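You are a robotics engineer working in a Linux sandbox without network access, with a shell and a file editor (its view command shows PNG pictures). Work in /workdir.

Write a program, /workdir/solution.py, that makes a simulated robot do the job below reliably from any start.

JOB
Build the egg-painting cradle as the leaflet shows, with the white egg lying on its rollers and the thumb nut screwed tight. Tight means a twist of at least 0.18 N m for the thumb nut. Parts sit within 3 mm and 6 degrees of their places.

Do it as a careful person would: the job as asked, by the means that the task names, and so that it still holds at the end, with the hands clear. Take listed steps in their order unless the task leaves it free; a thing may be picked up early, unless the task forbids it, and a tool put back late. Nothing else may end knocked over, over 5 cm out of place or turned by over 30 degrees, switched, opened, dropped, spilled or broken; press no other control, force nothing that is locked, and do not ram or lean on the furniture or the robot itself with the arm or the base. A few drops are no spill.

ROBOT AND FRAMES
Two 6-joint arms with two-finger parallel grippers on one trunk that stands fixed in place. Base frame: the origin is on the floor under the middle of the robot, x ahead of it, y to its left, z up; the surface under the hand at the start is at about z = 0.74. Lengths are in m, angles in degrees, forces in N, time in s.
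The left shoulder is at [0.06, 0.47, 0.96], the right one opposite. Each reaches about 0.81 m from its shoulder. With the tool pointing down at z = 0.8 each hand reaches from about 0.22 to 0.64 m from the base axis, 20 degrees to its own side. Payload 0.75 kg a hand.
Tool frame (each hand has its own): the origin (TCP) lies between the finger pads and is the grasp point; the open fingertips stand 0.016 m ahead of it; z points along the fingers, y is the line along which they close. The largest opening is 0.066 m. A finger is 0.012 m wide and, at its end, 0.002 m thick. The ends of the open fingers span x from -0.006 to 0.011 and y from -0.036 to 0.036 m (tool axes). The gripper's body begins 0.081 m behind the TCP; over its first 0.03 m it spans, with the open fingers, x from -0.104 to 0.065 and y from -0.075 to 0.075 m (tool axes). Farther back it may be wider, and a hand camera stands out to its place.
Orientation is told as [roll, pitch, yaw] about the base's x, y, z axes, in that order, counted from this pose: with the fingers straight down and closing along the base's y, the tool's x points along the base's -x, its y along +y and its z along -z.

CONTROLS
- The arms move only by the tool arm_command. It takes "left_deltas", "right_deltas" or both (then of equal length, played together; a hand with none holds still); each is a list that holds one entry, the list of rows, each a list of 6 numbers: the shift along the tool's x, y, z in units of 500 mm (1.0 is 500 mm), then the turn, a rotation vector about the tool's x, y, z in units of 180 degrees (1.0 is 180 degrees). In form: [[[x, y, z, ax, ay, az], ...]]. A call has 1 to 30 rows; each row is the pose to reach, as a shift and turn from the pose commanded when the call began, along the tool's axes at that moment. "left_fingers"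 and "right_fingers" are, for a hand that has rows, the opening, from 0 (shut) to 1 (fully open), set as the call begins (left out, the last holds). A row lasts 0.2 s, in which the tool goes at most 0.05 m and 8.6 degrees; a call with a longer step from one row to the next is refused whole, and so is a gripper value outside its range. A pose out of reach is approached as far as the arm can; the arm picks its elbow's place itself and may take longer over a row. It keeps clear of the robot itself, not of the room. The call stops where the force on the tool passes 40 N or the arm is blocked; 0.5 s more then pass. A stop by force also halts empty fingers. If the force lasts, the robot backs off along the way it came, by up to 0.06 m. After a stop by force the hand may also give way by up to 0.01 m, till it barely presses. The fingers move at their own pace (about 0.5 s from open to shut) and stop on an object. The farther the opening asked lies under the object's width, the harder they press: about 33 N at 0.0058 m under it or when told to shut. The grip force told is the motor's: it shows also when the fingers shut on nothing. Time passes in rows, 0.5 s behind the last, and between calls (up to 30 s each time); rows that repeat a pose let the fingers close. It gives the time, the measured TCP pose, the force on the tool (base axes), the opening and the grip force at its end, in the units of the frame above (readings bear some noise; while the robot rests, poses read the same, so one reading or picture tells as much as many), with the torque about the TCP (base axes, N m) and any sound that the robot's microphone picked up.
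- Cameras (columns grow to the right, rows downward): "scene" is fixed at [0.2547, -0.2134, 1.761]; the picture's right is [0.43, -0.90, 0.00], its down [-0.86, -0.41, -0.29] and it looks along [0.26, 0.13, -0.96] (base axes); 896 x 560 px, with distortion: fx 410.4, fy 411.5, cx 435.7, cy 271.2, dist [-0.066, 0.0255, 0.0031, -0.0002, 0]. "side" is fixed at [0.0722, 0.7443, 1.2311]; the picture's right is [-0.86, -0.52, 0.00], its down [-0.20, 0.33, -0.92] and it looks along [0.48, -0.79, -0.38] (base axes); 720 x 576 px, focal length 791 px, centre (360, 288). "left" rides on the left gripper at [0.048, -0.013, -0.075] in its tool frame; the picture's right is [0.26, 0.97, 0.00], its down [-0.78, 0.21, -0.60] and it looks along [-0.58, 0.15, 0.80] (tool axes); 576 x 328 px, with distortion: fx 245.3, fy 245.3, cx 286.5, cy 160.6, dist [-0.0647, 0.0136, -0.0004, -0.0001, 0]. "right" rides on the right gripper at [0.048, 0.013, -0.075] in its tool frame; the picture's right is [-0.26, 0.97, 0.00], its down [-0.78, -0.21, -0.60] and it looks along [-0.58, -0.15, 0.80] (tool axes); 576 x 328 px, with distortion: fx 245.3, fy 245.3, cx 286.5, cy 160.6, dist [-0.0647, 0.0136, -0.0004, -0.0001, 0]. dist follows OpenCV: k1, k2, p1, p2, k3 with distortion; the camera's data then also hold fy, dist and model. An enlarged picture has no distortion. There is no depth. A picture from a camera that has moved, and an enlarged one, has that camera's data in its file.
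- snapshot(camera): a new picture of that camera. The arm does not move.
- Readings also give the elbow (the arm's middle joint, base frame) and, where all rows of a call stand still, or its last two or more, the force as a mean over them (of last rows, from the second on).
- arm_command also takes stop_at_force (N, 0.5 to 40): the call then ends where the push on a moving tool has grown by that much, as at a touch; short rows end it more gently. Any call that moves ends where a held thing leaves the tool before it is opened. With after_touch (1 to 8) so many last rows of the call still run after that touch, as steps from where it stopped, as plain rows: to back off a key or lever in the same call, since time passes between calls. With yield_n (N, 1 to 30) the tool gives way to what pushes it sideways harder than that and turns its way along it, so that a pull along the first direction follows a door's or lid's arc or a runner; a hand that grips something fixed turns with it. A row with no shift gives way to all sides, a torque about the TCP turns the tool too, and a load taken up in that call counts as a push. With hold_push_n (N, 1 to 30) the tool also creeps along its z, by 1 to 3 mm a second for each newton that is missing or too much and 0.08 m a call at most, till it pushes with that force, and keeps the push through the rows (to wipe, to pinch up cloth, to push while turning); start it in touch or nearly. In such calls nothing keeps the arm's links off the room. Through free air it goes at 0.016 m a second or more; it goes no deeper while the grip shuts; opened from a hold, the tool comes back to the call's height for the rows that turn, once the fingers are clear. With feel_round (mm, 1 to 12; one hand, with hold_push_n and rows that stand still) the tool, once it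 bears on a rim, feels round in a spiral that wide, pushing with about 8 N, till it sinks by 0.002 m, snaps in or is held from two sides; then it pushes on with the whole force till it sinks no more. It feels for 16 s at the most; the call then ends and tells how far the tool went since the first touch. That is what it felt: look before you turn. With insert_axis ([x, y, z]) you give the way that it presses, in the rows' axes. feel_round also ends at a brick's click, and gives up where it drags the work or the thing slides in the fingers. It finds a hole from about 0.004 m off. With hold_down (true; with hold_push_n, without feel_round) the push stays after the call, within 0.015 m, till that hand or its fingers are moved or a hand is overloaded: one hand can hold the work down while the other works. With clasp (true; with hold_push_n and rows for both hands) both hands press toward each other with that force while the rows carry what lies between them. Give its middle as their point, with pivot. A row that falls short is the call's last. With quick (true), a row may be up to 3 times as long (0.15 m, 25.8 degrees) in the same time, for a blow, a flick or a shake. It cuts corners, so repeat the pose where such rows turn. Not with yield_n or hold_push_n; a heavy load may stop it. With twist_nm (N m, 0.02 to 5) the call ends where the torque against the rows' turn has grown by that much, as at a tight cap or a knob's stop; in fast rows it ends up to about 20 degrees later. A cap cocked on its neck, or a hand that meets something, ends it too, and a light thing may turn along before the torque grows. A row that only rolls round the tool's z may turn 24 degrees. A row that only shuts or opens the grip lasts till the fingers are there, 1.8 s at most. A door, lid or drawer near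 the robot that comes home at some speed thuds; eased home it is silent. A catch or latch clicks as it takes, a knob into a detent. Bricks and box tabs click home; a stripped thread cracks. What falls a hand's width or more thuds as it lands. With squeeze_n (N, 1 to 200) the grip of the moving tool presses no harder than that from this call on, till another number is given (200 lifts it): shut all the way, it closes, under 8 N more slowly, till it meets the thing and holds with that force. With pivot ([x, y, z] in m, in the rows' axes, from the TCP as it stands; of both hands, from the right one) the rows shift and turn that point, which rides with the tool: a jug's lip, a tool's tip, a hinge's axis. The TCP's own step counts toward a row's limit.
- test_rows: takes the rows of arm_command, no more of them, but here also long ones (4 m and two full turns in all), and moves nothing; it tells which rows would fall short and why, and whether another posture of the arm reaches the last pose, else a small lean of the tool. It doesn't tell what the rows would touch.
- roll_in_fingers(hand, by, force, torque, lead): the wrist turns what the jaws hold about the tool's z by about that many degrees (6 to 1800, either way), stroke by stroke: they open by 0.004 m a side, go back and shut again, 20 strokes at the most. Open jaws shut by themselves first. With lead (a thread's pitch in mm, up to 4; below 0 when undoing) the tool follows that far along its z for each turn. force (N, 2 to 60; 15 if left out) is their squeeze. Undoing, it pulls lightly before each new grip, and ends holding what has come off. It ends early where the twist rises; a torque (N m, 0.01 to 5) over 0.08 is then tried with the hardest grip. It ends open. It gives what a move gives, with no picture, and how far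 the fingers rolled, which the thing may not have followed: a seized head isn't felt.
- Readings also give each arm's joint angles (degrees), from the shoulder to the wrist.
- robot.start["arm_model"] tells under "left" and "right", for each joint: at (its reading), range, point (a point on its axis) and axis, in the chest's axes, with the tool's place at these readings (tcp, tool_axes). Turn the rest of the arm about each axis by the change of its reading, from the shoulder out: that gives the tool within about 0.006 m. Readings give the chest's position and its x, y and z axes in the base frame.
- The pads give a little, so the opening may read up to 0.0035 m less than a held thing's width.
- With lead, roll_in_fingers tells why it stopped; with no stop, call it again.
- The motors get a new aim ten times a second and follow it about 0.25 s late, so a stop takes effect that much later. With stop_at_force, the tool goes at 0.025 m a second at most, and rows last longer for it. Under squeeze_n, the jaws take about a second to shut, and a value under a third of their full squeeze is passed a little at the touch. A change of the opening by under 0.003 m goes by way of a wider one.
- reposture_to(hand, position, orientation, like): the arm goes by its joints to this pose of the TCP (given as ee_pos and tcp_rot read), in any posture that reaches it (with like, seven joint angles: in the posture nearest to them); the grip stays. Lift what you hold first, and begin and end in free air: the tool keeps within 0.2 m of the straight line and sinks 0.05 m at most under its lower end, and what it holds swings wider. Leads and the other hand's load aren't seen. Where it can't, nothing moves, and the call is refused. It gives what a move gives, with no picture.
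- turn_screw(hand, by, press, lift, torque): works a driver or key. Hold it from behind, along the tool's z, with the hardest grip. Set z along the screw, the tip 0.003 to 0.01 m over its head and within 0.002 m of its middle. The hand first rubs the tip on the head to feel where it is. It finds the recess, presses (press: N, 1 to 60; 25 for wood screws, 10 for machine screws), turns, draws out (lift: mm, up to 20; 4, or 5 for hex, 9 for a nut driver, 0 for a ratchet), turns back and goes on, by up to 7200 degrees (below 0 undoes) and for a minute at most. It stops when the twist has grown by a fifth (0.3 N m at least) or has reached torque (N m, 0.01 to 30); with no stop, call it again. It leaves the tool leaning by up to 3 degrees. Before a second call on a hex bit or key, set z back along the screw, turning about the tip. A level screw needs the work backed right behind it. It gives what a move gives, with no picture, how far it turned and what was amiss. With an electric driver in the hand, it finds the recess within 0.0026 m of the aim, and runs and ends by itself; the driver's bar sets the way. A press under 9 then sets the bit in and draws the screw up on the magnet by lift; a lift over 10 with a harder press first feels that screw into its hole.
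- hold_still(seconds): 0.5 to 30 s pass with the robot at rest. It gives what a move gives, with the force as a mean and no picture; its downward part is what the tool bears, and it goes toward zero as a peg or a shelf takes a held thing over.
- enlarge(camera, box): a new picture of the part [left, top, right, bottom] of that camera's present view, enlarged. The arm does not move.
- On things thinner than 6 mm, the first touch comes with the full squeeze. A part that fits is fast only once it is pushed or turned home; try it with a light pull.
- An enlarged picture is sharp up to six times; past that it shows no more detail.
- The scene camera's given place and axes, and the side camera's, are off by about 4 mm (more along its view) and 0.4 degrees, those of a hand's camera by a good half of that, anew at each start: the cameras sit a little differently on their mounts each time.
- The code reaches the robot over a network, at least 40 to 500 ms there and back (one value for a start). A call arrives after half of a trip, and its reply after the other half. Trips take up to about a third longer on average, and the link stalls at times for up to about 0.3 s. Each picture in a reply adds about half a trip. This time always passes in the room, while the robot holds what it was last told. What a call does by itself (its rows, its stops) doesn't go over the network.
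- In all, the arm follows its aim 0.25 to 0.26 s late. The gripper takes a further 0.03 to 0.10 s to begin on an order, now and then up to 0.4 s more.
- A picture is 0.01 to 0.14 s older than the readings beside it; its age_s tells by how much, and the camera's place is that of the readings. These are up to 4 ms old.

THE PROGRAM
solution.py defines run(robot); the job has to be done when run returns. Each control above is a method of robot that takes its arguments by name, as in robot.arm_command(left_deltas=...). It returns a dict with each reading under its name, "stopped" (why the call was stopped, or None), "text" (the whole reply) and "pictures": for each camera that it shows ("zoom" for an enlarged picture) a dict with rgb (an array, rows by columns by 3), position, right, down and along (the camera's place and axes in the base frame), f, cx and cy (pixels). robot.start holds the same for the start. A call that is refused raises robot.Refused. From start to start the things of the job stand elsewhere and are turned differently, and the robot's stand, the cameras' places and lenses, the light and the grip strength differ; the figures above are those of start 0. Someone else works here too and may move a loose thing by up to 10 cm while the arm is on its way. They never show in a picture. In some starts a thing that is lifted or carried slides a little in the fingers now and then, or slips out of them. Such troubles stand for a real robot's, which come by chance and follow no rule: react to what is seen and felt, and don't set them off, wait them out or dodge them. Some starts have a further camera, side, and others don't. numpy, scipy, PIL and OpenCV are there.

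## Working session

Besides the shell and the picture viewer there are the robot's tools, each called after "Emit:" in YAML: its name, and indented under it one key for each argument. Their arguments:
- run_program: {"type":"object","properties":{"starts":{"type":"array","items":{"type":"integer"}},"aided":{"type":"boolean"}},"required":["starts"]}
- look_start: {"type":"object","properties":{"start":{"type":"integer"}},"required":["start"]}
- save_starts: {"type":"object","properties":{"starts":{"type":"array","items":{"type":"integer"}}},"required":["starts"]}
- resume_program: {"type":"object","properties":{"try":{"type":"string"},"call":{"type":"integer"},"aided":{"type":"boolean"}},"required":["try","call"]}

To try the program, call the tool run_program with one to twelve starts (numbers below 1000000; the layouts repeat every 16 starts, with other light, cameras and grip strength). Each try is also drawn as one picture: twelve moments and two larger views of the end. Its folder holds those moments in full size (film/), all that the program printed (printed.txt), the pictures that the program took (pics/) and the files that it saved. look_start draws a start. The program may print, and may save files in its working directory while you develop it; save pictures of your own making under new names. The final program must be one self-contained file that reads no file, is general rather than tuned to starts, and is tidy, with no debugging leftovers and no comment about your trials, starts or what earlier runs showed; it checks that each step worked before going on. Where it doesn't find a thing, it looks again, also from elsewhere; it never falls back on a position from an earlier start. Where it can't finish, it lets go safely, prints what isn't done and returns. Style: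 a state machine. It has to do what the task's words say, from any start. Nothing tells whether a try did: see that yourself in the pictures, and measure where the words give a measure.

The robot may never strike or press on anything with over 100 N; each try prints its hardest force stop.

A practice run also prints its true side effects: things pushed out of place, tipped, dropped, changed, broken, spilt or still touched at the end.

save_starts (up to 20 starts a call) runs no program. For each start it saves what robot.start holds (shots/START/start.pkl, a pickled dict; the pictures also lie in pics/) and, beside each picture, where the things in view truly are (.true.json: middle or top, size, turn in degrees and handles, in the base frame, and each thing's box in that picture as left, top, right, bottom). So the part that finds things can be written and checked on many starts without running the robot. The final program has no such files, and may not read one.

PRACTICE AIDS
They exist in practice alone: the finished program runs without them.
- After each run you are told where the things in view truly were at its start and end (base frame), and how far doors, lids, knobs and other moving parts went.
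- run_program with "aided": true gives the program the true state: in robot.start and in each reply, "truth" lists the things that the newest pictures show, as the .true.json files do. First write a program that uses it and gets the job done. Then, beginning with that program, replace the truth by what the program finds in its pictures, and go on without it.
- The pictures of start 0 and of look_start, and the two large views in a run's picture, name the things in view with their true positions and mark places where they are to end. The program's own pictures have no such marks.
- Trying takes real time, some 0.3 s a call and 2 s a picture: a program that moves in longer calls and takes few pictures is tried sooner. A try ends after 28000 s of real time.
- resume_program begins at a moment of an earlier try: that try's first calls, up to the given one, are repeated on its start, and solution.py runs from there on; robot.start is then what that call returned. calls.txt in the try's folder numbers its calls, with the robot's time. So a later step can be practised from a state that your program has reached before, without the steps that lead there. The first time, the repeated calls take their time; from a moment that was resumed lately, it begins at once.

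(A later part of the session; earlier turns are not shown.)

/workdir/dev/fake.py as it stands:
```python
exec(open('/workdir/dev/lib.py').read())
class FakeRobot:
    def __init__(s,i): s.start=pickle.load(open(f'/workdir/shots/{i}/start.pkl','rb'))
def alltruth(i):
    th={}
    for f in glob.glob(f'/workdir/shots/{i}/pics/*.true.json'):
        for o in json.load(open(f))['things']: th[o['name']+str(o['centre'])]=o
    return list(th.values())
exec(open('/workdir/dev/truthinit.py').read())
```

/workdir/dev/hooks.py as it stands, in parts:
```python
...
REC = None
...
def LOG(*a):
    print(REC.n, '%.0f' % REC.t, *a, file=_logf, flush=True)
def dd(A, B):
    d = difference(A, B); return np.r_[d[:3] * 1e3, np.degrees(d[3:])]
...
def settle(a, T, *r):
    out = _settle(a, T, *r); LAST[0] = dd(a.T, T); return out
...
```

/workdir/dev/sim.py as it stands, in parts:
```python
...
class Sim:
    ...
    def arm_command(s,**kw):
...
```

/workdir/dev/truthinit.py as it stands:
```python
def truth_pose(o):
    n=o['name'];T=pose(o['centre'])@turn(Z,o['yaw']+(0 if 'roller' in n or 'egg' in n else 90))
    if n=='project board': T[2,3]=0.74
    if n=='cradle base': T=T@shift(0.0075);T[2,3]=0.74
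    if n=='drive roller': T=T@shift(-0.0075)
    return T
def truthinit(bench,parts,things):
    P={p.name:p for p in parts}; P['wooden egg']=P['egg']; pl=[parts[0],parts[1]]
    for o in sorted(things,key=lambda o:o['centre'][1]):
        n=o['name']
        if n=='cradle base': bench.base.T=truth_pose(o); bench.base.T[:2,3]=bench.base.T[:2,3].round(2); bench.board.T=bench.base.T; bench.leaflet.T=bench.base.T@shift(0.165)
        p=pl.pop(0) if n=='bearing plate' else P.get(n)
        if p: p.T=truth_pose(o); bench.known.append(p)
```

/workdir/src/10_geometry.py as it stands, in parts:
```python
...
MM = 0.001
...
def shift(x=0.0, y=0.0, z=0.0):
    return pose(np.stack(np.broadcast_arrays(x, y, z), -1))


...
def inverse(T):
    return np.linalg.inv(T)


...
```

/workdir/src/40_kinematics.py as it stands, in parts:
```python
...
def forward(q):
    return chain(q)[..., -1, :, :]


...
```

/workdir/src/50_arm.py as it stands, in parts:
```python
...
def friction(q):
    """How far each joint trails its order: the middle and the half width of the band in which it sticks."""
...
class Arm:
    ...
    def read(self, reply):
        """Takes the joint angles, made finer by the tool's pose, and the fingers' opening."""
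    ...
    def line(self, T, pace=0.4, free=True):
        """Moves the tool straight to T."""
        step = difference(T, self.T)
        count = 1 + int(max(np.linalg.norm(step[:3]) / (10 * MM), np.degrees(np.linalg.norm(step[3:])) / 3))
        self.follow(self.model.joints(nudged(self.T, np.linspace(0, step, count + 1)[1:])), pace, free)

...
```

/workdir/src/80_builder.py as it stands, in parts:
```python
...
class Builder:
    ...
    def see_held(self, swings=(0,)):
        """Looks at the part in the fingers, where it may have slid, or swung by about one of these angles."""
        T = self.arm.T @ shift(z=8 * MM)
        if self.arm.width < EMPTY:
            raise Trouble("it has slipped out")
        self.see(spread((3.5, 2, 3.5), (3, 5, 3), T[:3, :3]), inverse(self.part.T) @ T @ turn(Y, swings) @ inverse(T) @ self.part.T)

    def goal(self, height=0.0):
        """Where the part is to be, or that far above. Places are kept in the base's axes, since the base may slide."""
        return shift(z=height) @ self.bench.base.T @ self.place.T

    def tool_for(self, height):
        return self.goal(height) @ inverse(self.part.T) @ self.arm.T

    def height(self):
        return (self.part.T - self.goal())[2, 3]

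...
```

```bash
cd /workdir && cat src/70_planning.py dev/hooks.py dev/b.sh dev/s.sh dev/l.sh dev/sub.py
```

```text
# ---------------------------------------------------------------- choosing grips and paths

Plan = collections.namedtuple("Plan", "cost arm grip pick place")
HOVER, NUT_OPENING = 30 * MM, 42 * MM


class Place(collections.namedtuple("Place", "T depth sweep", defaults=(0.0, 0))):
    def moved(self, T):
        return self._replace(T=T @ self.T)


def strain(q):
    """The cost of a posture: it grows near a stretched elbow, a straight wrist and the joints' ends."""
    _, shoulder, elbow, forearm, pitch, roll = np.moveaxis(q, -1, 0)
    room = np.stack([(elbow - 25) / 55, (150 - elbow) / 20, (68 - shoulder) / 6, (pitch - 14) / 20, (120 - pitch) / 15,
                     (150 - np.abs(forearm)) / 40, (168 - np.abs(roll)) / 20])
    return np.where(room.min(0) > 0, 3 * (np.clip(1 - room, 0, 1) ** 2).sum(0), np.inf)


def drawn_back(T, distance):
    """The tool's pose moved as steeply upward as it can go without a finger nearing what lies between them."""
    way = unit(Z - T[2, 1] * T[:3, 1] - 0.3 * T[:3, 2])
    return shift(*(distance * way)) @ T


class Planner:
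    def __init__(self, bench):
        self.bench = bench

    def tightness(self, arm, T, opening, obstacles):
        """The cost of the open hand's nearness to things at T and on the way to it."""
        hands = [b for d in (0, 12 * MM, HOVER) for b in arm.bodies(drawn_back(T, d), opening)]
        tips = gap(hands[1:3], obstacles, 3 * MM)
        rest = gap(hands[:1] + hands[3:], obstacles, 10 * MM) if tips > 0.7 * MM else 0
        return (1 - tips / (3 * MM)) ** 2 + 3 * (1 - rest / (10 * MM)) ** 2 if rest > 2 * MM else np.inf

    def best_pose(self, arm, poses, costs, opening, obstacles, bound):
        best = bound, None
        for k in np.argsort(costs):
            if costs[k] >= best[0]:
                break
            cost = costs[k] + self.tightness(arm, poses[k], opening, obstacles)
            if cost < best[0]:
                best = cost, poses[k]
        return best

    def hand_poses(self, arm, part, place, holds):
        """For each hold and each alike turn of the part at its place: the tool's pose and its cost before obstacles."""
        poses = place.T @ part.alike @ np.array(holds)[:, None]
        costs = np.full(poses.shape[:2], np.inf)
        corners = np.vstack([solid.corners for solid in arm.palm.solids])
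        clear = (poses[..., 2, 2] < -0.15) & ((poses[..., 2, :3] @ corners.T).min(-1) + poses[..., 2, 3] > TABLE + 2 * MM)
        if clear.any():
            costs[clear] = strain(arm.model.joints(poses[clear]))
        costs = np.max([np.roll(costs, k, 1) for k in range(1 + place.sweep // ALIKE_STEP)], axis=0)
        return poses, costs + (1 + poses[..., 2, 2]) + 1.5 * poses[..., 2, 1] ** 2

    def placing(self, arm, part, place, holds, opening, bound=10.0):
        """The cost and the tool's pose for the best of these holds on the part at its place; the pose may be None."""
        poses, costs = self.hand_poses(arm, part, place, holds)
        return self.best_pose(arm, poses.reshape(-1, 4, 4), costs.ravel(), opening, self.bench.obstacles(part), bound)

    def transfer(self, part, start, place, bound=12.0):
        """The cheapest way to take the part from the pose start to a place in one grip, or None."""
        obstacles, holds, best = self.bench.obstacles(part), [grip.T for grip in part.grips], None
        for arm in self.bench.arms:
            (picks, pick_costs), (ends, end_costs) = (self.hand_poses(arm, part, at, holds) for at in (Place(start), place))
            least = pick_costs.min(1) + end_costs.min(1) + [grip.cost for grip in part.grips]
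            for k in np.argsort(least):
                if least[k] >= bound - 0.1:
                    break
                grip = part.grips[k]
                second, end = self.best_pose(arm, ends[k], end_costs[k], grip.parting, obstacles,
                                             bound - grip.cost - pick_costs[k].min())
                if end is not None:
                    first, pick = self.best_pose(arm, picks[k], pick_costs[k], grip.opening, obstacles, bound - grip.cost - second)
                    if pick is not None:
                        bound = first + second + grip.cost
                        best = Plan(bound, arm, grip, pick, place)
        return best

    def resting_places(self, part):
        """Where the part can be set down for a while: in a free slot, or on a clear patch of the table."""
        bench = self.bench
        if part.name.endswith("plate"):
            slot = bench.base.T @ shift(y=-2 * part.seat[1, 3]) @ part.seat
            if gap([part.at(slot)], [other for other in bench.known if other is not part]) > 0:
                yield Place(slot, part.depth)
        for x, y in itertools.product((0.32, 0.4), (0, 0.15, -0.15, 0.38, -0.4)):
            for rest in part.rests:
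                poses = shift(x, y, TABLE - apply(rest, part.cloud)[:, 2].min()) @ turn(Z, np.arange(0, 360, 45)) @ rest
                if gap([part.at(T) for T in poses], bench.obstacles(bench.table, part), 8 * MM) >= 8 * MM:
                    yield from map(Place, poses)

    def relay(self, part, seat):
        """A first move for a part that no single grip takes to its seat: to where a second one can, or else may."""
        bound, best = 30.0, None
        for place in itertools.islice(self.resting_places(part), 50):
            first = None if part.is_at(place.T, 30, 30) else self.transfer(part, part.T, place, min(bound, 12.0))
            if first:
                second = self.transfer(part, place.T, seat, min(bound - first.cost, 12.0))
                cost = first.cost + (second.cost if second else 15)
                if cost < bound:
                    bound, best = cost, first
            if bound < 3:
                break
        return best

    def screwing(self, nut):
        """The arm that is to turn the nut, its hold at the start of a stroke, and the stroke's angle."""
        holds, bound, best = [grip.T for grip in grips((0, 0, 3), 28, 5, range(0, 58, 3))], 10.0, None
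        for arm, (stroke, cost) in itertools.product(self.bench.arms, ((90, 0), (70, 0.6), (50, 1.6))):
            more, T = self.placing(arm, nut, Place(nut.T, 0, stroke), holds, NUT_OPENING, bound - cost)
            if T is not None:
                bound, best = cost + more, (arm, inverse(nut.T) @ T, stroke)
        if not best:
            raise Trouble("no hand can turn it")
        return best

    def pressing(self, arm, others):
        """A pose in which the shut fingertips rest on the base, clear of the other bodies, or None."""
        poses = self.bench.base.T @ np.array([grip.T for x in (-55, -15, 35) for yaw in range(0, 360, 20)
                                              for grip in grips((x, -74 * arm.sign, BASE_TOP), 0, 0, range(0, 51, 10), yaw)])
        costs = strain(arm.model.joints(poses)) + 3 * (1 + poses[:, 2, 2])
        T = self.best_pose(arm, shift(z=8 * MM) @ poses, costs, 4 * MM, self.bench.obstacles() + others, 10.0)[1]
        return None if T is None else shift(z=-8 * MM + 5.5 * MM * abs(T[2, 0])) @ T

    def path(self, arm, goal):
        """Joint angles that lead to the goal in an arch high enough to clear the things on the table."""
        held = arm.held
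        obstacles, hold = self.bench.obstacles(held) + self.bench.hands(arm), held and inverse(arm.T) @ held.T

        def room(q):
            T = arm.model.tool(q)
            return gap(arm.bodies(T, max(arm.opening, arm.width)) + ([held.at(T @ hold)] if held else []), obstacles, 25 * MM)

        start, best = arm.q, (-np.inf, None)
        count = 3 + int(np.abs((goal - start) / [2, 2, 3, 7, 7, 12]).max())
        for rise in (0, 3, 6, 10, 15, 22):
            path = np.linspace(start, goal, count) - rise * np.eye(6)[1]
            least = min(map(room, path[1:-1]))
            best = max(best, (least, [path[0], path[-1], goal] if rise else [goal]), key=lambda option: option[0])
            if least > 20 * MM:
                break
        return best[1]

    def outlooks(self, arm, point, tilts):
        """Postures from which the hand's camera sees the point, with the hand well clear of everything."""
        bearing, tilt, roll = np.array(list(itertools.product(range(-105, 106, 15), tilts, range(0, 360, 45)))).T
        cameras = pose(point) @ turn(Z, bearing) @ turn(Y, 180 - tilt) @ turn(Z, roll) @ shift(z=-0.3) @ turn(X, -12)
        poses = cameras @ inverse(arm.model.camera)
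        joints = arm.model.joints(poses)
        easy = (strain(joints) < 0.3) & (np.abs(joints[:, 3]) < 75) & (poses[:, 2, 2] < -0.5)
        air = self.bench.obstacles() + self.bench.hands(arm) + [self.bench.table.at(shift(z=TABLE + 0.06))]
        return np.array([q for q, T in zip(joints[easy], poses[easy])
                         if gap(arm.bodies(T, FULL_OPENING) + [arm.forearm_at(q)], air, 45 * MM) >= 45 * MM])

    def varied_outlooks(self, arm, point, count):
        joints = self.outlooks(arm, point, (15, 45))
        chosen = sorted(joints, key=lambda q: np.abs(q[3:] - [0, 70, 0]).sum())[:1]
        while 0 < len(chosen) < count:
            apart = np.linalg.norm((joints - np.array(chosen)[:, None]) * [2, 2, 2, 1.5, 2, 1], axis=2).min(0)
            chosen.append(joints[apart.argmax()])
        return chosen[:1] + sorted(chosen[1:], key=lambda q: q[5])

    def watching_posture(self, arm, part, other_eye):
        """Where the hand sees most of the part, and across the other eye's line of sight."""
        def merit(q):
            eye = (arm.model.tool(q) @ arm.model.camera)[:3, 3]
            across = np.linalg.norm(np.cross(unit(eye - part.position), unit(other_eye - part.position)))
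            return self.bench.exposure(part, eye, arm) + across - np.abs(q - arm.q).sum() / 1500

        return max(self.outlooks(arm, part.position, (55, 70)), key=merit, default=None)
# ---- development hooks
import pickle, time, os
np.set_printoptions(precision=2, suppress=True, linewidth=200)
class Rec:
    def __init__(s, robot):
        s.r, s.start, s.Refused, s.n, s.log, s.t = robot, robot.start, robot.Refused, 0, [], 0
        s.truth = {}
    def __getattr__(s, name):
        if name.startswith('__'): raise AttributeError(name)
        def call(**kw):
            r = getattr(s.r, name)(**kw); s.n += 1; s.t = r.get('t', s.t)
            s.log.append((s.n, name, kw, {k: v for k, v in r.items() if k != 'pictures'}))
            if r.get('truth'): s.truth = r['truth']
            if r.get('stopped'): LOG('STOPPED', r['stopped'])
            for k in r:
                if 'sound' in k or 'heard' in k: LOG('SOUND', k, r[k])
            return r
        return call
    def __reduce__(s): return (getrec, ())
def getrec(): return REC
REC = None
_logf = open('log.txt', 'w')
def LOG(*a):
    print(REC.n, '%.0f' % REC.t, *a, file=_logf, flush=True)
def dd(A, B):
    d = difference(A, B); return np.r_[d[:3] * 1e3, np.degrees(d[3:])]
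LOOKS = []
def savefit(fit, tag=''):
    LOOKS.append((REC.n, tag, [(v.number, v.T) for v in fit.views], [(b.name, b.T) for b in fit.bodies], [(b.name, b.T) for b in fit.others]))
_vinit = View.__init__
def vinit(self, picture, T): _vinit(self, picture, T); self.number = picture.setdefault('number', REC.n)
View.__init__ = vinit
_look = Bench.look
def look(self, arm, part=None, *a, **kw):
    B, P, T = self.base.T, part and part.T, arm.T
    fit = _look(self, arm, part, *a, **kw)
    LOG('look', arm.side, 'hand', dd(arm.T, T), 'board %.2f base %.2f' % (fit.share(self.board), fit.share(self.base)), dd(self.base.T, B)[[0, 1, 5]],
        *([part.name, '%.2f' % fit.share(part), dd(part.T, P)] if part else []))
    savefit(fit, arm.side)
    return fit
Bench.look = look
MOVES = []
_follow = Arm.follow
def follow(self, path, *a, **kw):
    q0 = self.q
    _follow(self, path, *a, **kw)
    MOVES.append((REC.n, self.side, q0, np.array(path), self.q, self.ordered, self.reply.get(self.side + '_ft_force'), self.reply.get(self.side + '_torque')))
    LOG('move', self.side, 'dq', self.q - path[-1], 'err', dd(forward(self.q), forward(path[-1]))[:3], 'F', self.reply[self.side + '_ft_force'], 'w %.1f' % (self.width * 1e3))
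Arm.follow = follow
def dump():
    pickle.dump((REC.log, LOOKS, MOVES), open('log.pkl', 'wb'))
def truth_of(name, near):
    c = [o for o in REC.truth if name in o['name']]
    return min(c, key=lambda o: np.linalg.norm(np.array(o['centre']) - near)) if c else None
def state_of(B):
    bench, parts = B.bench, B.parts
    return dict(watcher=bench.watcher and bench.watcher.side, scene=bench.scene, board=bench.board.T, base=bench.base.T, leaflet=bench.leaflet.T, parts=[(p.T, p.variants, B.setbacks[p]) for p in parts],
                known=[parts.index(p) for p in bench.known], seated=[parts.index(p) for p in bench.seated],
                arms=[dict(ordered=a.ordered, opening=a.opening, model=dict(vars(a.model)), q=a.q, width=a.width, held=a.held and parts.index(a.held)) for a in bench.arms],
                plain={k: v for k, v in vars(B).items() if isinstance(v, (int, float, np.ndarray, np.number))}, part=parts.index(B.part), arm=B.arms.index(B.arm),
                origin=B.origin and tuple(B.origin), place=B.place and tuple(B.place), plan=B.plan and (B.arms.index(B.plan.arm), tuple(B.plan.grip), B.plan.pick, tuple(B.plan.place)))
def restore(B, s):
    bench, parts = B.bench, B.parts
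    bench.scene, bench.board.T, bench.base.T, bench.leaflet.T = s['scene'], s['board'], s['base'], s['leaflet']
    bench.watcher = {a.side: a for a in bench.arms}.get(s['watcher'])
    for p, t in zip(parts, s['parts']): p.T, p.variants, B.setbacks[p] = t
    bench.known[:] = [parts[i] for i in s['known']]; bench.seated[:] = [parts[i] for i in s['seated']]
    for a, d in zip(bench.arms, s['arms']):
        d = dict(d); vars(a.model).update(d.pop('model')); vars(a).update(d); a.held = None if a.held is None else parts[a.held]
    vars(B).update(s['plain']); B.part, B.arm = parts[s['part']], B.arms[s['arm']]
    B.origin, B.place = (s[k] and Place(*s[k]) for k in ('origin', 'place')); p = s['plan']
    B.plan = p and Plan(0, B.arms[p[0]], Grip(*p[1]), p[2], Place(*p[3]))
def _wrap(name):
    f = getattr(Builder, name)
    def state(B):
        if name in ('choose', 'steady', 'tighten', 'recover', 'enter', 'approach', 'inspect', 'survey', 'carry'):
            pickle.dump(state_of(B), open('%s%d.pkl' % (name, REC.n + REC.first), 'wb'))
        LOG('STATE', name, B.part.name, 'cpu %.0f wall %.0f' % (time.process_time(), time.time() - T0))
        try: nxt = f(B)
        except (Trouble, REC.Refused) as t: LOG('TROUBLE', t); raise
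        if name == 'think': LOG('plan', '%.2f' % B.plan.cost, B.plan.arm.side, B.plan.arm.model.joints(B.plan.pick).round(), 'w %.0f' % (B.plan.grip.width * 1e3), B.plan.grip.T[:3, 2], (B.plan.place.T[:3, 3] * 1e3).round())
        if name == 'survey': LOG('found', (B.bench.base.position * 1e3).round(1), *[(p.name, (p.position * 1e3).round().tolist()) for p in B.bench.known if p not in B.bench.seated])
        if name == 'steady': LOG('screwing', B.arm.side, B.hold[:3, 2], B.arm.q.round(), B.other.reply[B.other.side + '_ft_force'])
        if name == 'inspect': LOG('final', *['%s %.1f' % (p.off(B.seat(p).T)[0] * 1e3, p.off(B.seat(p).T)[1]) for p in B.parts])
        return nxt
    setattr(Builder, name, state)
for _n in 'survey calibrate choose look_around locate think approach grip carry enter lower release steady tighten inspect recover let_go leave'.split(): _wrap(_n)
_see = Builder.see
def see(B, *a, **kw):
    fit = _see(B, *a, **kw); o = truth_of(B.part.name.split()[-1], B.part.position); e = B.part.off(B.seat(B.part).T)
    LOG('off', e[0] * 1e3, '%.1f' % e[1], 'w %.1f' % (B.arm.width * 1e3), *(['vs truth', (B.part.position - truth_pose(o)[:3, 3]) * 1e3, round(heading(B.part.T[:3, 0]) - o['yaw'])] if o else []))
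    return fit
Builder.see = see
_stroke = Builder.stroke
def stroke(B, *a):
    t = _stroke(B, *a); o = truth_of('nut', B.part.position)
    LOG('stroke', B.turned, np.array(t), 'drift', (B.part.T - B.origin.T)[:3, 3] * 1e3, '%.1f' % heading(B.bench.base.T[:3, 0]), *([o['centre'], o['yaw']] if o else []))
    return t
Builder.stroke = stroke
_fingers = Arm.set_fingers
def set_fingers(a, w):
    _fingers(a, w)
    if not w: LOG('shut', '%.1f' % (a.width * 1e3), a.reply[a.side + '_grip_force'], 'err', LAST[0][:3])
Arm.set_fingers = set_fingers
_settle, LAST, T0 = Arm.settle, [None], time.time()
def settle(a, T, *r):
    out = _settle(a, T, *r); LAST[0] = dd(a.T, T); return out
Arm.settle = settle
RESUME = None
def run(robot):
    global REC
    REC = robot = Rec(robot); REC.first = 0; now = robot.start
    if RESUME: robot.start = pickle.load(open('/workdir/runs/%s/start.pkl' % RESUME[0], 'rb')); REC.first = RESUME[2]
    pickle.dump(robot.start, open('start.pkl', 'wb'))
    B = Builder(robot)
    if RESUME:
        restore(B, pickle.load(open('/workdir/runs/%s/%s%d.pkl' % RESUME, 'rb')))
        for a in B.arms: a.reply = now
        def first(): del B.survey; return getattr(B, RESUME[1])
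        B.survey = first
    if 'tweak' in globals(): tweak(B)
    try: B.run()
    finally: dump()
_refit = Bench.refit
def refit(s, views, bodies, poses, *a):
    r = _refit(s, views, bodies, poses, *a)
    if 1 < len(poses) < 9 and bodies[0] in s.known: LOG('refit', bodies[0].name, *['%.2f/%.0f/%.1f' % (sh, bodies[0].off(T)[1], T[2, 3] * 1e3) for sh, T in r])
    return r
Bench.refit = refit
# sh dev/b.sh [RUNDIR STATE CALL]  (extra experiment code: EXP=file)
cd /workdir; echo > /tmp/resume.py; [ -n "$1" ] && echo "RESUME = ('$1', '$2', $3)" > /tmp/resume.py
python3 dev/build.py dev/hooks.py dev/truthinit.py /tmp/resume.py $EXP
# dev/s.sh RUN FROM TO [drop pattern]
W=250 bash /workdir/dev/l.sh $1 "${4:- move | look | STATE (choose|grip|carry|approach|think)}" | awk -v a=$2 -v b=$3 '$1>=a && $1<=b {$2=""; print}' | sed 's/board //; s/cpu.*wall/w/; s/vs truth/vs/; s/dq \[[^]]*\] //; s/  */ /g; s/\([0-9]\.[0-9]\)[0-9]\+\( \|\]\)/\1\2/g' | cut -c1-${W:-150}
# dev/l.sh RUN|dir [grep -v pattern]
d=$1; [ -d "$d" ] || d=$(ls -d /workdir/runs/${1/_/_start}* | tail -1)
grep -vE "${2:- move }" $d/log.txt | sed "s/  */ /g; s/\[ /[/g; s/ \]/]/g; s/hand \[[^]]*\]//; s/'size': [^]]*\], //; s/'name': //; s/-0\. /0 /g; s/\.0,/,/g" | cut -c1-${W:-190}
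def sub(f,a,b):
    f='/workdir/'+f if '/' in f else __import__('glob').glob('/workdir/src/'+f+'*')[0]
    s=open(f).read(); assert s.count(a)==1,(f,s.count(a),a); open(f,'w').write(s.replace(a,b))
```

```bash
cd /workdir && ls runs | tail -12 && cat dev/pecks.py && python3 dev/pecks.py 020_37 020_39 020_44 020_50 2>&1 | cut -c1-170 | head -90
```

```text
018_start25
018_start26
018_start27
018_start28
018_start31
019_start33
019_start34
019_start38
020_start37
020_start39
020_start44
020_start50
import sys,re,glob,numpy as np
np.set_printoptions(precision=1,suppress=True)
for r in sys.argv[1:]:
    L=open('/workdir/runs/'+r.replace('_','_start')+'/log.txt').read().split('\n'); inn=False; mv=[]; out=[]
    def flush(ok):
        if len(mv)>=3: out.append(('+' if ok else '-')+'|'.join(','.join('%.1f'%x for x in m) for m in (mv[-3:] if ok else mv[-4:-1])))
        mv.clear()
    for l in L:
        if 'STATE enter' in l: inn=True; name=l.split()[0]+' '+' '.join(l.split()[4:6]); mv=[]; out=[]
        elif inn and ' move ' in l: mv.append(np.array(re.search(r'err \[([^]]*)\]',l)[1].split(),float))
        elif inn and ' off ' in l: flush(0)
        elif inn and ('STATE' in l):
            flush('lower' in l); inn=False
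            if 'egg' not in name: print(r,name,*out)
020_37 58 right plate +-0.4,-0.2,0.3|0.3,-0.9,-0.4|-0.0,-0.5,1.4
020_37 107 right plate +-0.2,-0.5,-0.5|0.1,1.0,0.8|0.2,0.3,1.7
020_37 140 right plate --0.7,1.2,0.1|-0.5,-0.2,-0.4|0.6,0.8,2.6 +-0.1,-0.6,0.0|0.3,0.1,1.4|0.2,0.4,1.9
020_37 202 left plate --0.1,-0.3,-0.6|-0.1,0.3,-0.8|0.8,-0.7,4.2 +-0.2,0.6,0.4|0.9,-1.2,0.8|-0.1,0.6,0.1
020_37 264 plain roller +0.2,-0.0,0.1|-0.2,0.5,-1.9|0.0,0.5,0.8
020_37 313 drive roller +-0.1,-0.4,0.2|0.9,0.1,-0.6|-0.1,-0.4,0.5
020_37 455 pen guide -0.4,0.1,0.5|-0.1,1.0,1.8|0.6,1.2,3.3 +-0.6,-0.3,-0.6|0.4,0.0,-0.8|-0.1,-0.6,-1.1
020_37 517 thumb nut +0.1,-0.2,-0.5|0.2,0.3,-0.7|0.7,0.4,2.2
020_39 57 right plate -0.5,0.1,-0.4|-1.5,-1.5,0.3|-0.5,-0.3,2.7 --0.9,0.7,-2.1|-0.3,0.0,-0.4|0.6,-1.8,3.6 --0.6,0.4,-0.6|-0.0,-0.6,2.5|1.5,-0.9,3.3 --0.2,-0.4,0.7|0.8,-0.
020_39 124 right plate +0.0,0.4,0.7|-0.3,-0.3,0.1|0.5,-0.9,2.1
020_39 153 right plate +0.3,-0.3,-0.3|0.2,-0.3,1.7|0.4,1.0,1.5
020_39 202 right plate -0.6,-0.1,0.1|-0.4,0.0,0.9|1.6,-1.3,3.5 -0.6,-1.2,2.2|-0.4,0.7,-0.3|0.1,0.3,2.5 +0.2,-0.2,2.6|0.7,-0.2,2.2|0.2,-0.1,1.5
020_39 248 right plate +0.2,-0.6,0.2|-0.2,-0.0,-1.4|0.4,-0.1,0.5
020_39 291 right plate
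020_39 335 right plate +-0.4,-0.2,-0.9|-0.2,0.6,1.0|0.1,0.4,1.7
020_39 362 right plate +0.2,-0.1,-0.7|0.7,-0.5,-1.0|0.6,0.2,2.1
020_39 391 right plate +-0.7,-0.6,-2.2|0.6,0.8,1.8|-0.6,-1.7,-2.4
020_44 59 right plate
020_44 103 right plate -0.8,0.0,1.1|-0.3,0.1,-0.7|-0.1,0.9,2.6 -0.4,0.3,0.7|-0.2,-0.2,-0.1|-0.2,0.0,2.2 +-0.3,0.0,0.1|0.9,-0.6,0.4|-0.4,0.6,1.4
020_44 169 left plate +0.1,0.0,0.1|0.6,-0.1,-0.1|-0.5,0.4,-0.8
020_44 220 plain roller --0.2,-0.6,-1.1|-0.1,0.6,0.5|0.2,0.7,3.3 +1.3,0.6,3.3|0.3,1.6,2.3|0.2,0.8,-0.3
020_44 287 drive roller +0.7,-0.4,-0.6|0.6,0.2,-0.5|0.6,0.9,1.4
020_44 389 pen guide -1.3,1.3,4.9|-0.1,-0.8,-2.1|0.1,-0.8,2.5 +-0.2,-0.2,-1.6|0.4,-0.2,0.9|-0.4,-0.2,-3.3
020_44 450 thumb nut -0.1,-1.1,-2.1|0.0,1.3,5.7|0.9,0.8,7.1 +-0.1,0.1,-0.1|-0.5,-0.2,0.9|-0.2,-0.8,1.9
020_50 57 right plate -0.3,-0.1,0.7|0.1,-0.3,0.1|0.7,-1.0,2.2 -0.7,0.6,-2.0|-0.2,-0.2,1.8|0.1,-1.9,3.1 -0.2,-0.1,0.9|0.5,-0.5,1.0|0.4,-1.9,3.1 -0.3,-1.9,2.6|1.4,1.6,0.8|1
020_50 126 right plate -0.2,-0.6,0.2|0.3,-0.3,-0.1|0.5,-0.3,2.6 -0.5,-0.2,-0.6|-0.1,-0.9,2.0|0.6,-0.4,2.2 +-1.6,-0.0,-1.6|0.3,0.9,0.1|0.1,-0.3,2.0
020_50 174 right plate +0.3,-0.6,0.6|-0.6,0.3,-1.4|-0.1,0.1,-0.6
020_50 219 right plate +-0.3,0.3,0.0|-0.4,-0.1,0.8|0.2,-0.3,1.8
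020_50 270 left plate -0.3,0.3,-0.7|-0.3,0.6,0.2|0.8,-1.0,2.5 -0.8,0.5,0.4|-0.9,1.0,0.1|0.3,-0.4,2.4 --0.4,0.3,0.6|-1.0,0.8,1.0|0.0,-0.4,2.8 -1.8,-1.3,2.3|0.1,1.2,1.6|0.9
020_50 342 left plate --0.0,-0.2,-0.6|-0.4,-0.3,1.1|0.8,-0.9,2.9 +0.2,0.3,-0.1|0.3,0.4,-0.4|0.3,-0.0,1.5
020_50 400 plain roller +-0.6,0.3,-0.1|0.5,1.1,4.4|-0.1,-0.7,0.6
020_50 460 plain roller +0.3,-0.0,-0.3|-1.3,1.8,-1.2|-0.5,-0.8,0.8
020_50 510 drive roller +-0.5,0.2,-0.3|-1.0,-0.5,-4.0|0.5,-0.0,-0.0
020_50 543 drive roller +0.4,0.2,0.6|0.3,-0.4,-0.4|-0.1,1.2,-1.1
020_50 637 pen guide -0.1,1.7,-0.1|0.3,0.4,-0.4|0.5,0.7,4.0 -0.2,-0.1,0.8|1.3,2.2,6.9|0.7,1.9,7.1 +-0.3,-1.8,-2.2|0.7,1.5,3.2|-0.3,0.5,-0.3
020_50 707 thumb nut -0.2,0.3,-3.9|0.1,1.1,-0.2|0.8,0.9,3.8 +0.5,-0.3,-1.8|-0.8,-0.7,-0.1|0.7,-0.5,2.1
```

```bash
cd /workdir && cat dev/sim.py dev/replay.py dev/build.py
```

```text
"""python3 dev/sim.py START [python statement run on the world W]: crude kinematic stand-in, to catch slips in the logic"""
exec(open('/workdir/dev/fake.py').read())
import os
N=int(sys.argv[1]); D='/tmp/sim%d'%N+os.environ.get('TAG',''); os.makedirs(D,exist_ok=True); os.chdir(D)
exec(open('/workdir/dev/hooks.py').read())
class Sim:
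    class Refused(Exception): pass
    def __init__(s):
        s.start=FakeRobot(N).start; s.arms={k:Arm(s,k) for k in('left','right')}; s.b=Bench(s,list(s.arms.values())); s.parts=kit()
        th=alltruth(N)
        if os.path.exists(f'/workdir/runs/018_start{N+16}'): th=pickle.load(open(f'/workdir/runs/018_start{N+16}/start.pkl','rb'))['truth']
        truthinit(s.b,s.parts,th); s.b.leaflet.T=shift(.02)@s.b.leaflet.T; s.turned=0; s.t=0
        s.seats=[(p.name.split()[-1],s.b.base.T@p.seat) for p in s.parts]
    def seat(s,p):
        for n,T in s.seats:
            if p.name.endswith(n) and np.linalg.norm((p.T-T)[:2,3])<.003: return T
    def arm_command(s,**kw):
        side='left' if 'left_deltas' in kw else 'right'; a=s.arms[side]; rows=np.array(kw[side+'_deltas'][0])*np.repeat([.5,np.pi],3)
        P=nudged(np.eye(4),np.vstack([np.zeros(6),rows])); d=difference(P[1:],P[:-1])
        assert np.linalg.norm(d[:,:3],axis=1).max()<.05 and np.degrees(np.linalg.norm(d[:,3:],axis=1).max())<8.6,'long row'
        o=kw[side+'_fingers']*.066
        if o==0 and not a.held:
            pts=np.mgrid[-4:10:2,-a.width*500:a.width*500:.25,-5:17:2].reshape(3,-1).T*MM
            for p in s.parts:
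                m=np.min([x.distance(apply(inverse(p.T)@a.T,pts)) for x in p.solids],0)<0
                if m.any(): a.held=p; a.w=np.ptp(pts[m,1])-.001
        if o>0 and a.held:
            T=s.seat(a.held)
            if T is not None and a.held.position[2]>T[2,3]: a.held.T=pose(T[:3,3],a.held.T[:3,:3])
            a.held=None
        a.width=a.w if a.held else o
        before=a.T; q=a.ordered=backward(forward(a.ordered)@P[-1])
        for _ in range(3): q=a.ordered-friction(q)[0]
        a.q=q; tq=[0,0,0]; p=a.held
        if p:
            T=s.seat(p)
            if 'nut' in p.name and T is not None and p.position[2]<T[2,3]+1e-5:
                s.turned-=dd(a.T,before)[5]; p.T=shift(z=-max(0,min(s.turned,2124))/360e3)@T; tq=[0,0,.25*(s.turned>2124)]
            else:
                p.T=a.T@inverse(before)@p.T; T=s.seat(p)
                dz=T[2,3]-p.T[2,3] if T is not None else TABLE-apply(p.T,p.cloud)[:,2].min()
                if dz>0: p.T=shift(z=dz)@p.T; a.q=a.model.joints(shift(z=dz)@a.T)
        g=gap(a.bodies(a.T,a.width+.002),s.b.obstacles(p)+s.b.hands(a))
        if g<-.001: LOG('SIM touches %.1f'%(g*1e3))
        s.t+=.5+.2*len(rows); r=dict(stopped=None,t=s.t,text='')
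        for k,a in s.arms.items():
            r.update({k+'_width':a.width,k+'_joint angles':np.insert(a.q*a.mirror,2,0),k+'_ee_pos':a.T[:3,3],k+'_tcp_rot':Rotation.from_matrix((a.T@DOWN)[:3,:3]).as_euler('xyz',degrees=True),k+'_torque':tq,k+'_ft_force':[0,0,0],k+'_grip_force':0})
        return r
    def enlarge(s,camera,box):
        p=s.start['pictures'][camera]; K=np.array([[p['f'],0,p['cx']],[0,p['fy'],p['cy']],[0,0,1]]); size=np.array([640,400] if camera=='scene' else [448,256])
        c=cv2.undistortPoints(np.array([[[box[0],box[1]]],[[box[2],box[3]]]],float),K,np.array(p['dist'],float))[:,0]
        f=min(size/(c[1]-c[0])); cx,cy=size/2-f*c.mean(0); pic=dict(rgb=np.zeros((size[1],size[0],3),np.uint8),f=f,cx=cx,cy=cy)
        v=View(dict(pic),s.b.scene if camera=='scene' else s.arms[camera].T@s.arms[camera].model.camera)
        _,m,_,n=cast(s.b.obstacles()+s.b.hands(),v.eye,v.rays(np.indices(size[::-1])[::-1].reshape(2,-1).T))
        pic['rgb']=(np.array(list(COLOURS.values()))[m]*(.75+.25*n@[.3,.2,.93])[:,None]).reshape(pic['rgb'].shape).astype(np.uint8)
        return {'pictures':{'zoom':pic}}
W=Sim()
if len(sys.argv)>2: exec(sys.argv[2])
run(W)
print([(np.round(p.off(W.b.base.T@p.seat)[0]*1e3).tolist(),round(p.off(W.b.base.T@p.seat)[1])) for p in W.parts])
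"""python3 dev/replay.py 019_33 STATE CALL LAST [stmt]: runs the program from a saved state on the recorded replies"""
exec(open('/workdir/dev/fake.py').read())
import os
RUN=sys.argv[1].replace('_','_start',1); d='/workdir/runs/'+RUN; os.makedirs('/tmp/rp',exist_ok=True); os.chdir('/tmp/rp')
log=pickle.load(open(d+'/log.pkl','rb'))[0]
PIC=dict(zip([l[0] for l in log if l[1]=='enlarge'][::-1],sorted(glob.glob(d+'/pics/*zoom.png'),key=lambda f:int(f.split('/')[-1].split('_')[0]))[::-1]))
exec(open('/workdir/dev/hooks.py').read())
class End(BaseException): pass
class Replay:
    class Refused(Exception): pass
    def __init__(s): s.start=pickle.load(open(d+'/start.pkl','rb')); s.n=int(sys.argv[3]); s.start={**s.start,**([l[3] for l in log[:s.n] if l[1]=='arm_command'] or [{}])[-1]}
    def next(s,ok):
        while s.n<int(sys.argv[4]):
            s.n+=1
            if ok(log[s.n-1]): REC.n=s.n-1; return dict(log[s.n-1][3])
        raise End
    def arm_command(s,**kw):
        key='left_deltas' if 'left_deltas' in kw else 'right_deltas'
        if s.n<len(log) and key not in log[s.n][2] and s.n<int(sys.argv[4]): REC.n-=1; return dict([l[3] for l in log[:s.n] if l[1]=='arm_command'][-1])
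        r=s.next(lambda l:key in l[2])
        while len(kw[key][0])<30 and len(log[s.n-1][2][key][0])==30 and key in log[s.n][2]: r=s.next(lambda l:True)
        return r
    def enlarge(s,camera,box):
        r=s.next(lambda l:l[2].get('camera')==camera); r['pictures']={'zoom':loadpic(PIC[s.n])}; return r
_order=Arm.order
def order(a,p):
    try: _order(a,p)
    except Trouble: pass
Arm.order=order
_lk=Bench.look; IMS=[]
def lk(*a,**k):
    fit=_lk(*a,**k); IMS[:]=[draw(v,fit.bodies,fit.others,400/v.size[1])[:400,:700] for v in fit.views]; return fit
Bench.look=lk
RESUME=(RUN,sys.argv[2],int(sys.argv[3]))
if len(sys.argv)>5: exec(sys.argv[5])
try: run(Replay())
except End: pass
os.system('bash /workdir/dev/l.sh /tmp/rp | head -40')
IMS=[np.pad(i,((0,400-i.shape[0]),(0,700-i.shape[1]),(0,0))) for i in IMS]; IMS+=[0*IMS[0]]*(len(IMS)%2)
cv2.imwrite('/tmp/m.png',np.vstack([np.hstack(IMS[i:i+2]) for i in range(0,len(IMS),2)]))
"""python3 dev/build.py [extra.py ...]: src + extras -> solution.py"""
import glob,sys
fs=sorted(glob.glob('/workdir/src/*.py'))+sys.argv[1:]
open('/workdir/solution.py','w').write('\n\n'.join(open(f).read() for f in fs))
```

```bash
cd /workdir && grep -n "feel_round\|hold_push" dev/*.py | cut -c1-220; grep -l "feel_round" runs/*/calls.txt; ls runs | head -40 | tr '\n' ' '
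```

```text
001_start0 003_start0 004_start0 004_start2 005_start0 005_start2 006_start0 007_start2 007_start5 007_start8 008_start2 008_start5 008_start8 009_start8 010_start0 011_start0 011_start8 012_start0 013_start2 013_start8 014_start8 015_start8 016_start8 017_start8 018_start17 018_start18 018_start19 018_start20 018_start21 018_start22 018_start23 018_start25 018_start26 018_start27 018_start28 018_start31 019_start33 019_start34 019_start38 020_start37 
```

```bash
cd /workdir && bash dev/s.sh 020_50 40 130 " look | STATE (choose|grip|carry|approach|think)" | head -70
```

```text
42 off [65.5 205.0 -5.7] 0.2 w 21.8 vs [5.7 7.5 0.2] 270
43 move left err [1.2 -0.3 2.1] F [1.3, -2.2, -0.9] w 21.8
44 move left err [0.4 1.1 1.9] F [-3.4, 3.6, 0.5] w 21.8
45 move left err [-0.0 -0.2 1.5] F [-1, 2.7, -1.0] w 21.8
46 shut 6.6 32.9 err [-0.0 -0.2 1.5]
47 move left err [-0.2 -0.1 -1.5] F [0.6, -0.2, -1.5] w 6.6
49 off [65.6 204.7 22.7] 0.7 w 6.6 vs [5.9 7.3 -0.3] 270
51 move left err [2.0 -0.8 4.5] F [-3.6, 8, 0.6] w 6.6
52 move right err [-1.4 -2.8 1.4] F [-4.3, -1.1, -0.6] w 65.9
56 off [3.8 -2.7 40.0] 1.0 w 6.6 vs [5.9 7.7 -0.9] -90
57 move left err [-0.1 -0.8 -1.6] F [1.7, -5.3, -2.1] w 6.6
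57 STATE enter right plate w 105
58 move left err [-0.7 0.7 -1.2] F [0, -0.2, -1.0] w 6.6
62 off [-1.1 1.4 13.7] 0.5 w 6.6 vs [4.7 6.9 -0.3] -90
63 move left err [0.6 -1.4 1.4] F [0.5, 2.2, -0.7] w 6.6
64 move left err [0.6 -0.7 1.2] F [-0.4, 2.6, -0.7] w 6.6
65 move left err [0.2 -0.0 0.6] F [-1.7, 5.7, -0.7] w 6.6
66 move left err [0.1 -0.3 0.0] F [-2.8, 5.7, 0.1] w 6.6
67 move left err [0.6 -1.0 2.2] F [-5.7, 8.4, 2.4] w 6.6
68 move left err [0.2 0.6 -4.3] F [2.6, -5.4, -1.9] w 6.6
72 off [0.0 -0.0 12.5] 2.0 w 6.6 vs [5.1 6.4 0.5] 270
73 move left err [-0.8 -0.7 -0.3] F [0.6, -2.9, -0.5] w 6.6
74 move left err [0.6 0.8 2.3] F [-3.6, 8, -0.7] w 6.6
75 move left err [0.4 -0.3 -2.2] F [5.1, -11.5, -0.8] w 6.6
76 move left err [0.6 0.6 -1.9] F [-0.1, 1.4, -1.0] w 6.6
77 move left err [-0.1 -0.2 1.8] F [-1.2, 1, -0.5] w 6.6
78 move left err [0.1 -1.9 3.1] F [4.1, -8.6, -0.3] w 6.6
79 move left err [-0.8 1.7 0.3] F [3.9, -9.2, -2.1] w 6.6
83 off [-0.6 1.2 16.0] 0.7 w 6.6 vs [5.0 6.1 0.0] 270
84 move left err [0.2 -0.0 0.8] F [-1.8, 2.5, 0.1] w 6.6
85 move left err [0.5 -0.4 0.9] F [2.4, -5.8, -1.4] w 6.6
86 move left err [0.3 -1.9 3.1] F [-1, 3.2, 0.4] w 6.6
87 move left err [-1.0 0.0 -3.] F [-0.1, 1.6, -1.2] w 6.6
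91 off [-0.9 0.1 12.8] 0.7 w 6.6 vs [4.7 5.9 -0.1] 269
92 move left err [2.5 -2.2 4.7] F [-2.8, 4.2, 0.0] w 6.6
93 move left err [0.0 -0.0 -1.2] F [3.6, -7, -2.7] w 6.6
94 move left err [-0.2 0.9 -0.8] F [-3.7, 7.4, -0.6] w 6.6
95 move left err [0.2 -1.9 2.6] F [0.7, 0.6, -1.5] w 6.6
96 move left err [1.3 1.5 0.8] F [-0.6, 1.4, 0.3] w 6.6
97 move left err [1.4 0.7 3.6] F [-1, -1.2, 1.7] w 6.6
98 move left err [0.5 1.6 -1.8] F [0.1, -1.8, -1.2] w 6.6
102 off [0.4 1.7 14.1] 0.7 w 6.6 vs [5.1 6.6 0.1] 270
103 move left err [0.1 -0.4 -0.6] F [3.4, -8.5, -0.9] w 6.6
104 move left err [0.5 0.2 0.8] F [0.4, -1, -0.7] w 6.6
105 move left err [1.2 -0.6 3.9] F [-1.9, 3.3, -0.1] w 6.6
106 move left err [-0.1 1.5 -1.8] F [-3, 6.1, -0.4] w 6.6
110 off [-0.0 1.8 14.4] 0.7 w 6.6 vs [4.6 6.6 -0.5] -90
111 move left err [0.1 -0.4 0.4] F [-1, 0.9, -0.1] w 6.6
112 move left err [0.4 -0.4 0.9] F [6.1, -9.8, 0.2] w 6.6
113 move left err [-0.0 -1.7 2.3] F [-0.7, 2.2, 0.3] w 6.6
113 TROUBLE it doesn't go in
113 STATE recover right plate w 169
114 move left err [-1.3 -0.0 -4.2] F [3.6, -3.8, -2.3] w 6.6
118 refit right plate 0.81/0/818.3 0.79/2/818.8 0.79/2/818.8 0.37/90/816.1 0.21/46/819.9 0.20/70/824.1 0.11/48/813.1
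118 off [0.4 -2.6 35.7] 0.6 w 6.6 vs [4.8 6.2 -0.2] 269
119 move right err [0.5 1.8 -0.4] F [-0.8, -0.6, -1.2] w 65.9
120 move left err [-0.2 0.9 -0.1] F [-3.5, 6.6, -0.3] w 6.6
121 move right err [-0.9 0.2 -2.5] F [3.4, 0.3, -0.9] w 65.9
125 off [0.5 1.2 34.0] 1.9 w 6.6 vs [4.9 7.1 -0.9] 271
126 move left err [0.1 0.3 1.6] F [-3.2, 7.6, 0.2] w 6.6
126 STATE enter right plate w 191
127 move left err [0.1 -0.7 1.0] F [-3.4, 7.5, 0.1] w 6.6
```

```bash
cd /workdir && ls runs/020_start50/*.pkl | tr '\n' ' ' | sed 's/runs.020_start50.//g' | cut -c1-900; cat > dev/exp_feel.py <<'EOF'
def tweak(B):
    def enter():
        arm, depth = B.arm, B.place.depth
        for dx, dy, n, r in ((0,0,6,3),(0,0,3,3),(1,1,6,4),(-1,1,6,3),(0,-1.5,6,3),(0,0,10,4)):
            arm.line(shift(z=depth+6*MM-B.height())@arm.T)
            arm.line(B.tool_for(depth + 5 * MM)); arm.line(B.tool_for(depth + 4 * MM))
            B.see_held()
            arm.settle(shift(dx*MM,dy*MM)@B.tool_for(depth + 1.5 * MM), 4, 0.7)
            t=REC.t
            axis = -(arm.model.shoulder @ forward(arm.ordered + arm.model.zeros))[2, :3]
            axis = -forward(arm.ordered)[2,:3]
            before=arm.T
            arm.read(REC.arm_command(**{arm.side+'_deltas': [[[0]*6]*3], 'hold_push_n': n, 'feel_round': r, 'insert_axis': axis.tolist()}))
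            arm.held.T = arm.T @ inverse(before) @ arm.held.T
            LOG('FEEL', dx, dy, n, r, 'dt %.1f'%(REC.t-t), dd(B.part.T,B.goal()), arm.reply[arm.side+'_ft_force'], arm.reply['stopped'], '|', [l for l in arm.reply['text'].split('\n') if not l.startswith(('left_','right_','chest','t:'))])
            arm.ordered = arm.q + friction(arm.q)[0]
            B.see_held()
        return None
    B.enter = enter
EOF
EXP=dev/exp_feel.py sh dev/b.sh 020_start50 enter 57; sed -n 55,60p runs/020_start50/calls.txt | cut -c1-150
```

```text
approach199.pkl approach253.pkl approach37.pkl approach383.pkl approach441.pkl approach490.pkl approach573.pkl approach617.pkl approach688.pkl carry114.pkl carry164.pkl carry209.pkl carry261.pkl carry331.pkl carry390.pkl carry449.pkl carry47.pkl carry500.pkl carry531.pkl carry582.pkl carry627.pkl carry696.pkl choose194.pkl choose246.pkl choose33.pkl choose377.pkl choose434.pkl choose484.pkl choose567.pkl choose612.pkl choose682.pkl choose742.pkl enter126.pkl enter174.pkl enter219.pkl enter270.pkl enter342.pkl enter400.pkl enter460.pkl enter510.pkl enter543.pkl enter57.pkl enter591.pkl enter637.pkl enter707.pkl inspect1022.pkl log.pkl recover113.pkl recover163.pkl recover330.pkl recover428.pkl recover530.pkl start.pkl steady742.pkl survey0.pkl survey428.pkl tighten1009.pkl 
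55 142.9 s enlarge
56 143.0 s enlarge
57 146.1 s arm_command
58 147.5 s arm_command
59 147.6 s enlarge
60 147.7 s enlarge
```

Emit:
resume_program:
  try: "020_start50"
  call: 57
  aided: true

```text
start 50: the program ran to its end; ended at 322 s after 94 calls; force stops 0; side effects: ec cheek is still touched; picture: runs/021_start50/film.png
truly, at the start (base frame, m): bearing plate middle [0.54, 0.245, 0.777], turned -90.0 degrees; bearing plate middle [0.54, 0.185, 0.777], turned -90.0 degrees; plain roller middle [0.467, -0.272, 0.751], turned -169.0 degrees; drive roller middle [0.523, -0.168, 0.763], turned -90.0 degrees; wooden egg middle [0.498, 0.307, 0.768], turned -178.0 degrees; pen guide middle [0.435, -0.13, 0.751], turned -90.0 degrees; thumb nut middle [0.376, -0.184, 0.753], turned -122.0 degrees; cradle base middle [0.482, 0.03, 0.815], turned -90.0 degrees; project board middle [0.49, 0.03, 0.754], turned -90.0 degrees
truly, at the end (base frame, m): bearing plate middle [0.541, 0.245, 0.777], turned -90.0 degrees; bearing plate middle [0.46, 0.003, 0.784], turned -90.0 degrees; plain roller middle [0.467, -0.272, 0.751], turned -169.0 degrees; drive roller middle [0.523, -0.168, 0.763], turned -90.0 degrees; wooden egg middle [0.499, 0.307, 0.768], turned -178.0 degrees; pen guide middle [0.436, -0.13, 0.751], turned -90.0 degrees; thumb nut middle [0.377, -0.184, 0.753], turned -122.0 degrees; cradle base middle [0.468, 0.054, 0.815], turned -90.0 degrees; project board middle [0.491, 0.03, 0.754], turned -90.0 degrees; egg cradle leaflet middle [0.742, -0.043, 0.873], turned -95.0 degrees; masking tape middle [0.72, -0.53, 0.752], turned 110.0 degrees; glue bottle middle [0.83, -0.45, 0.827], turned -110.0 degrees
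```

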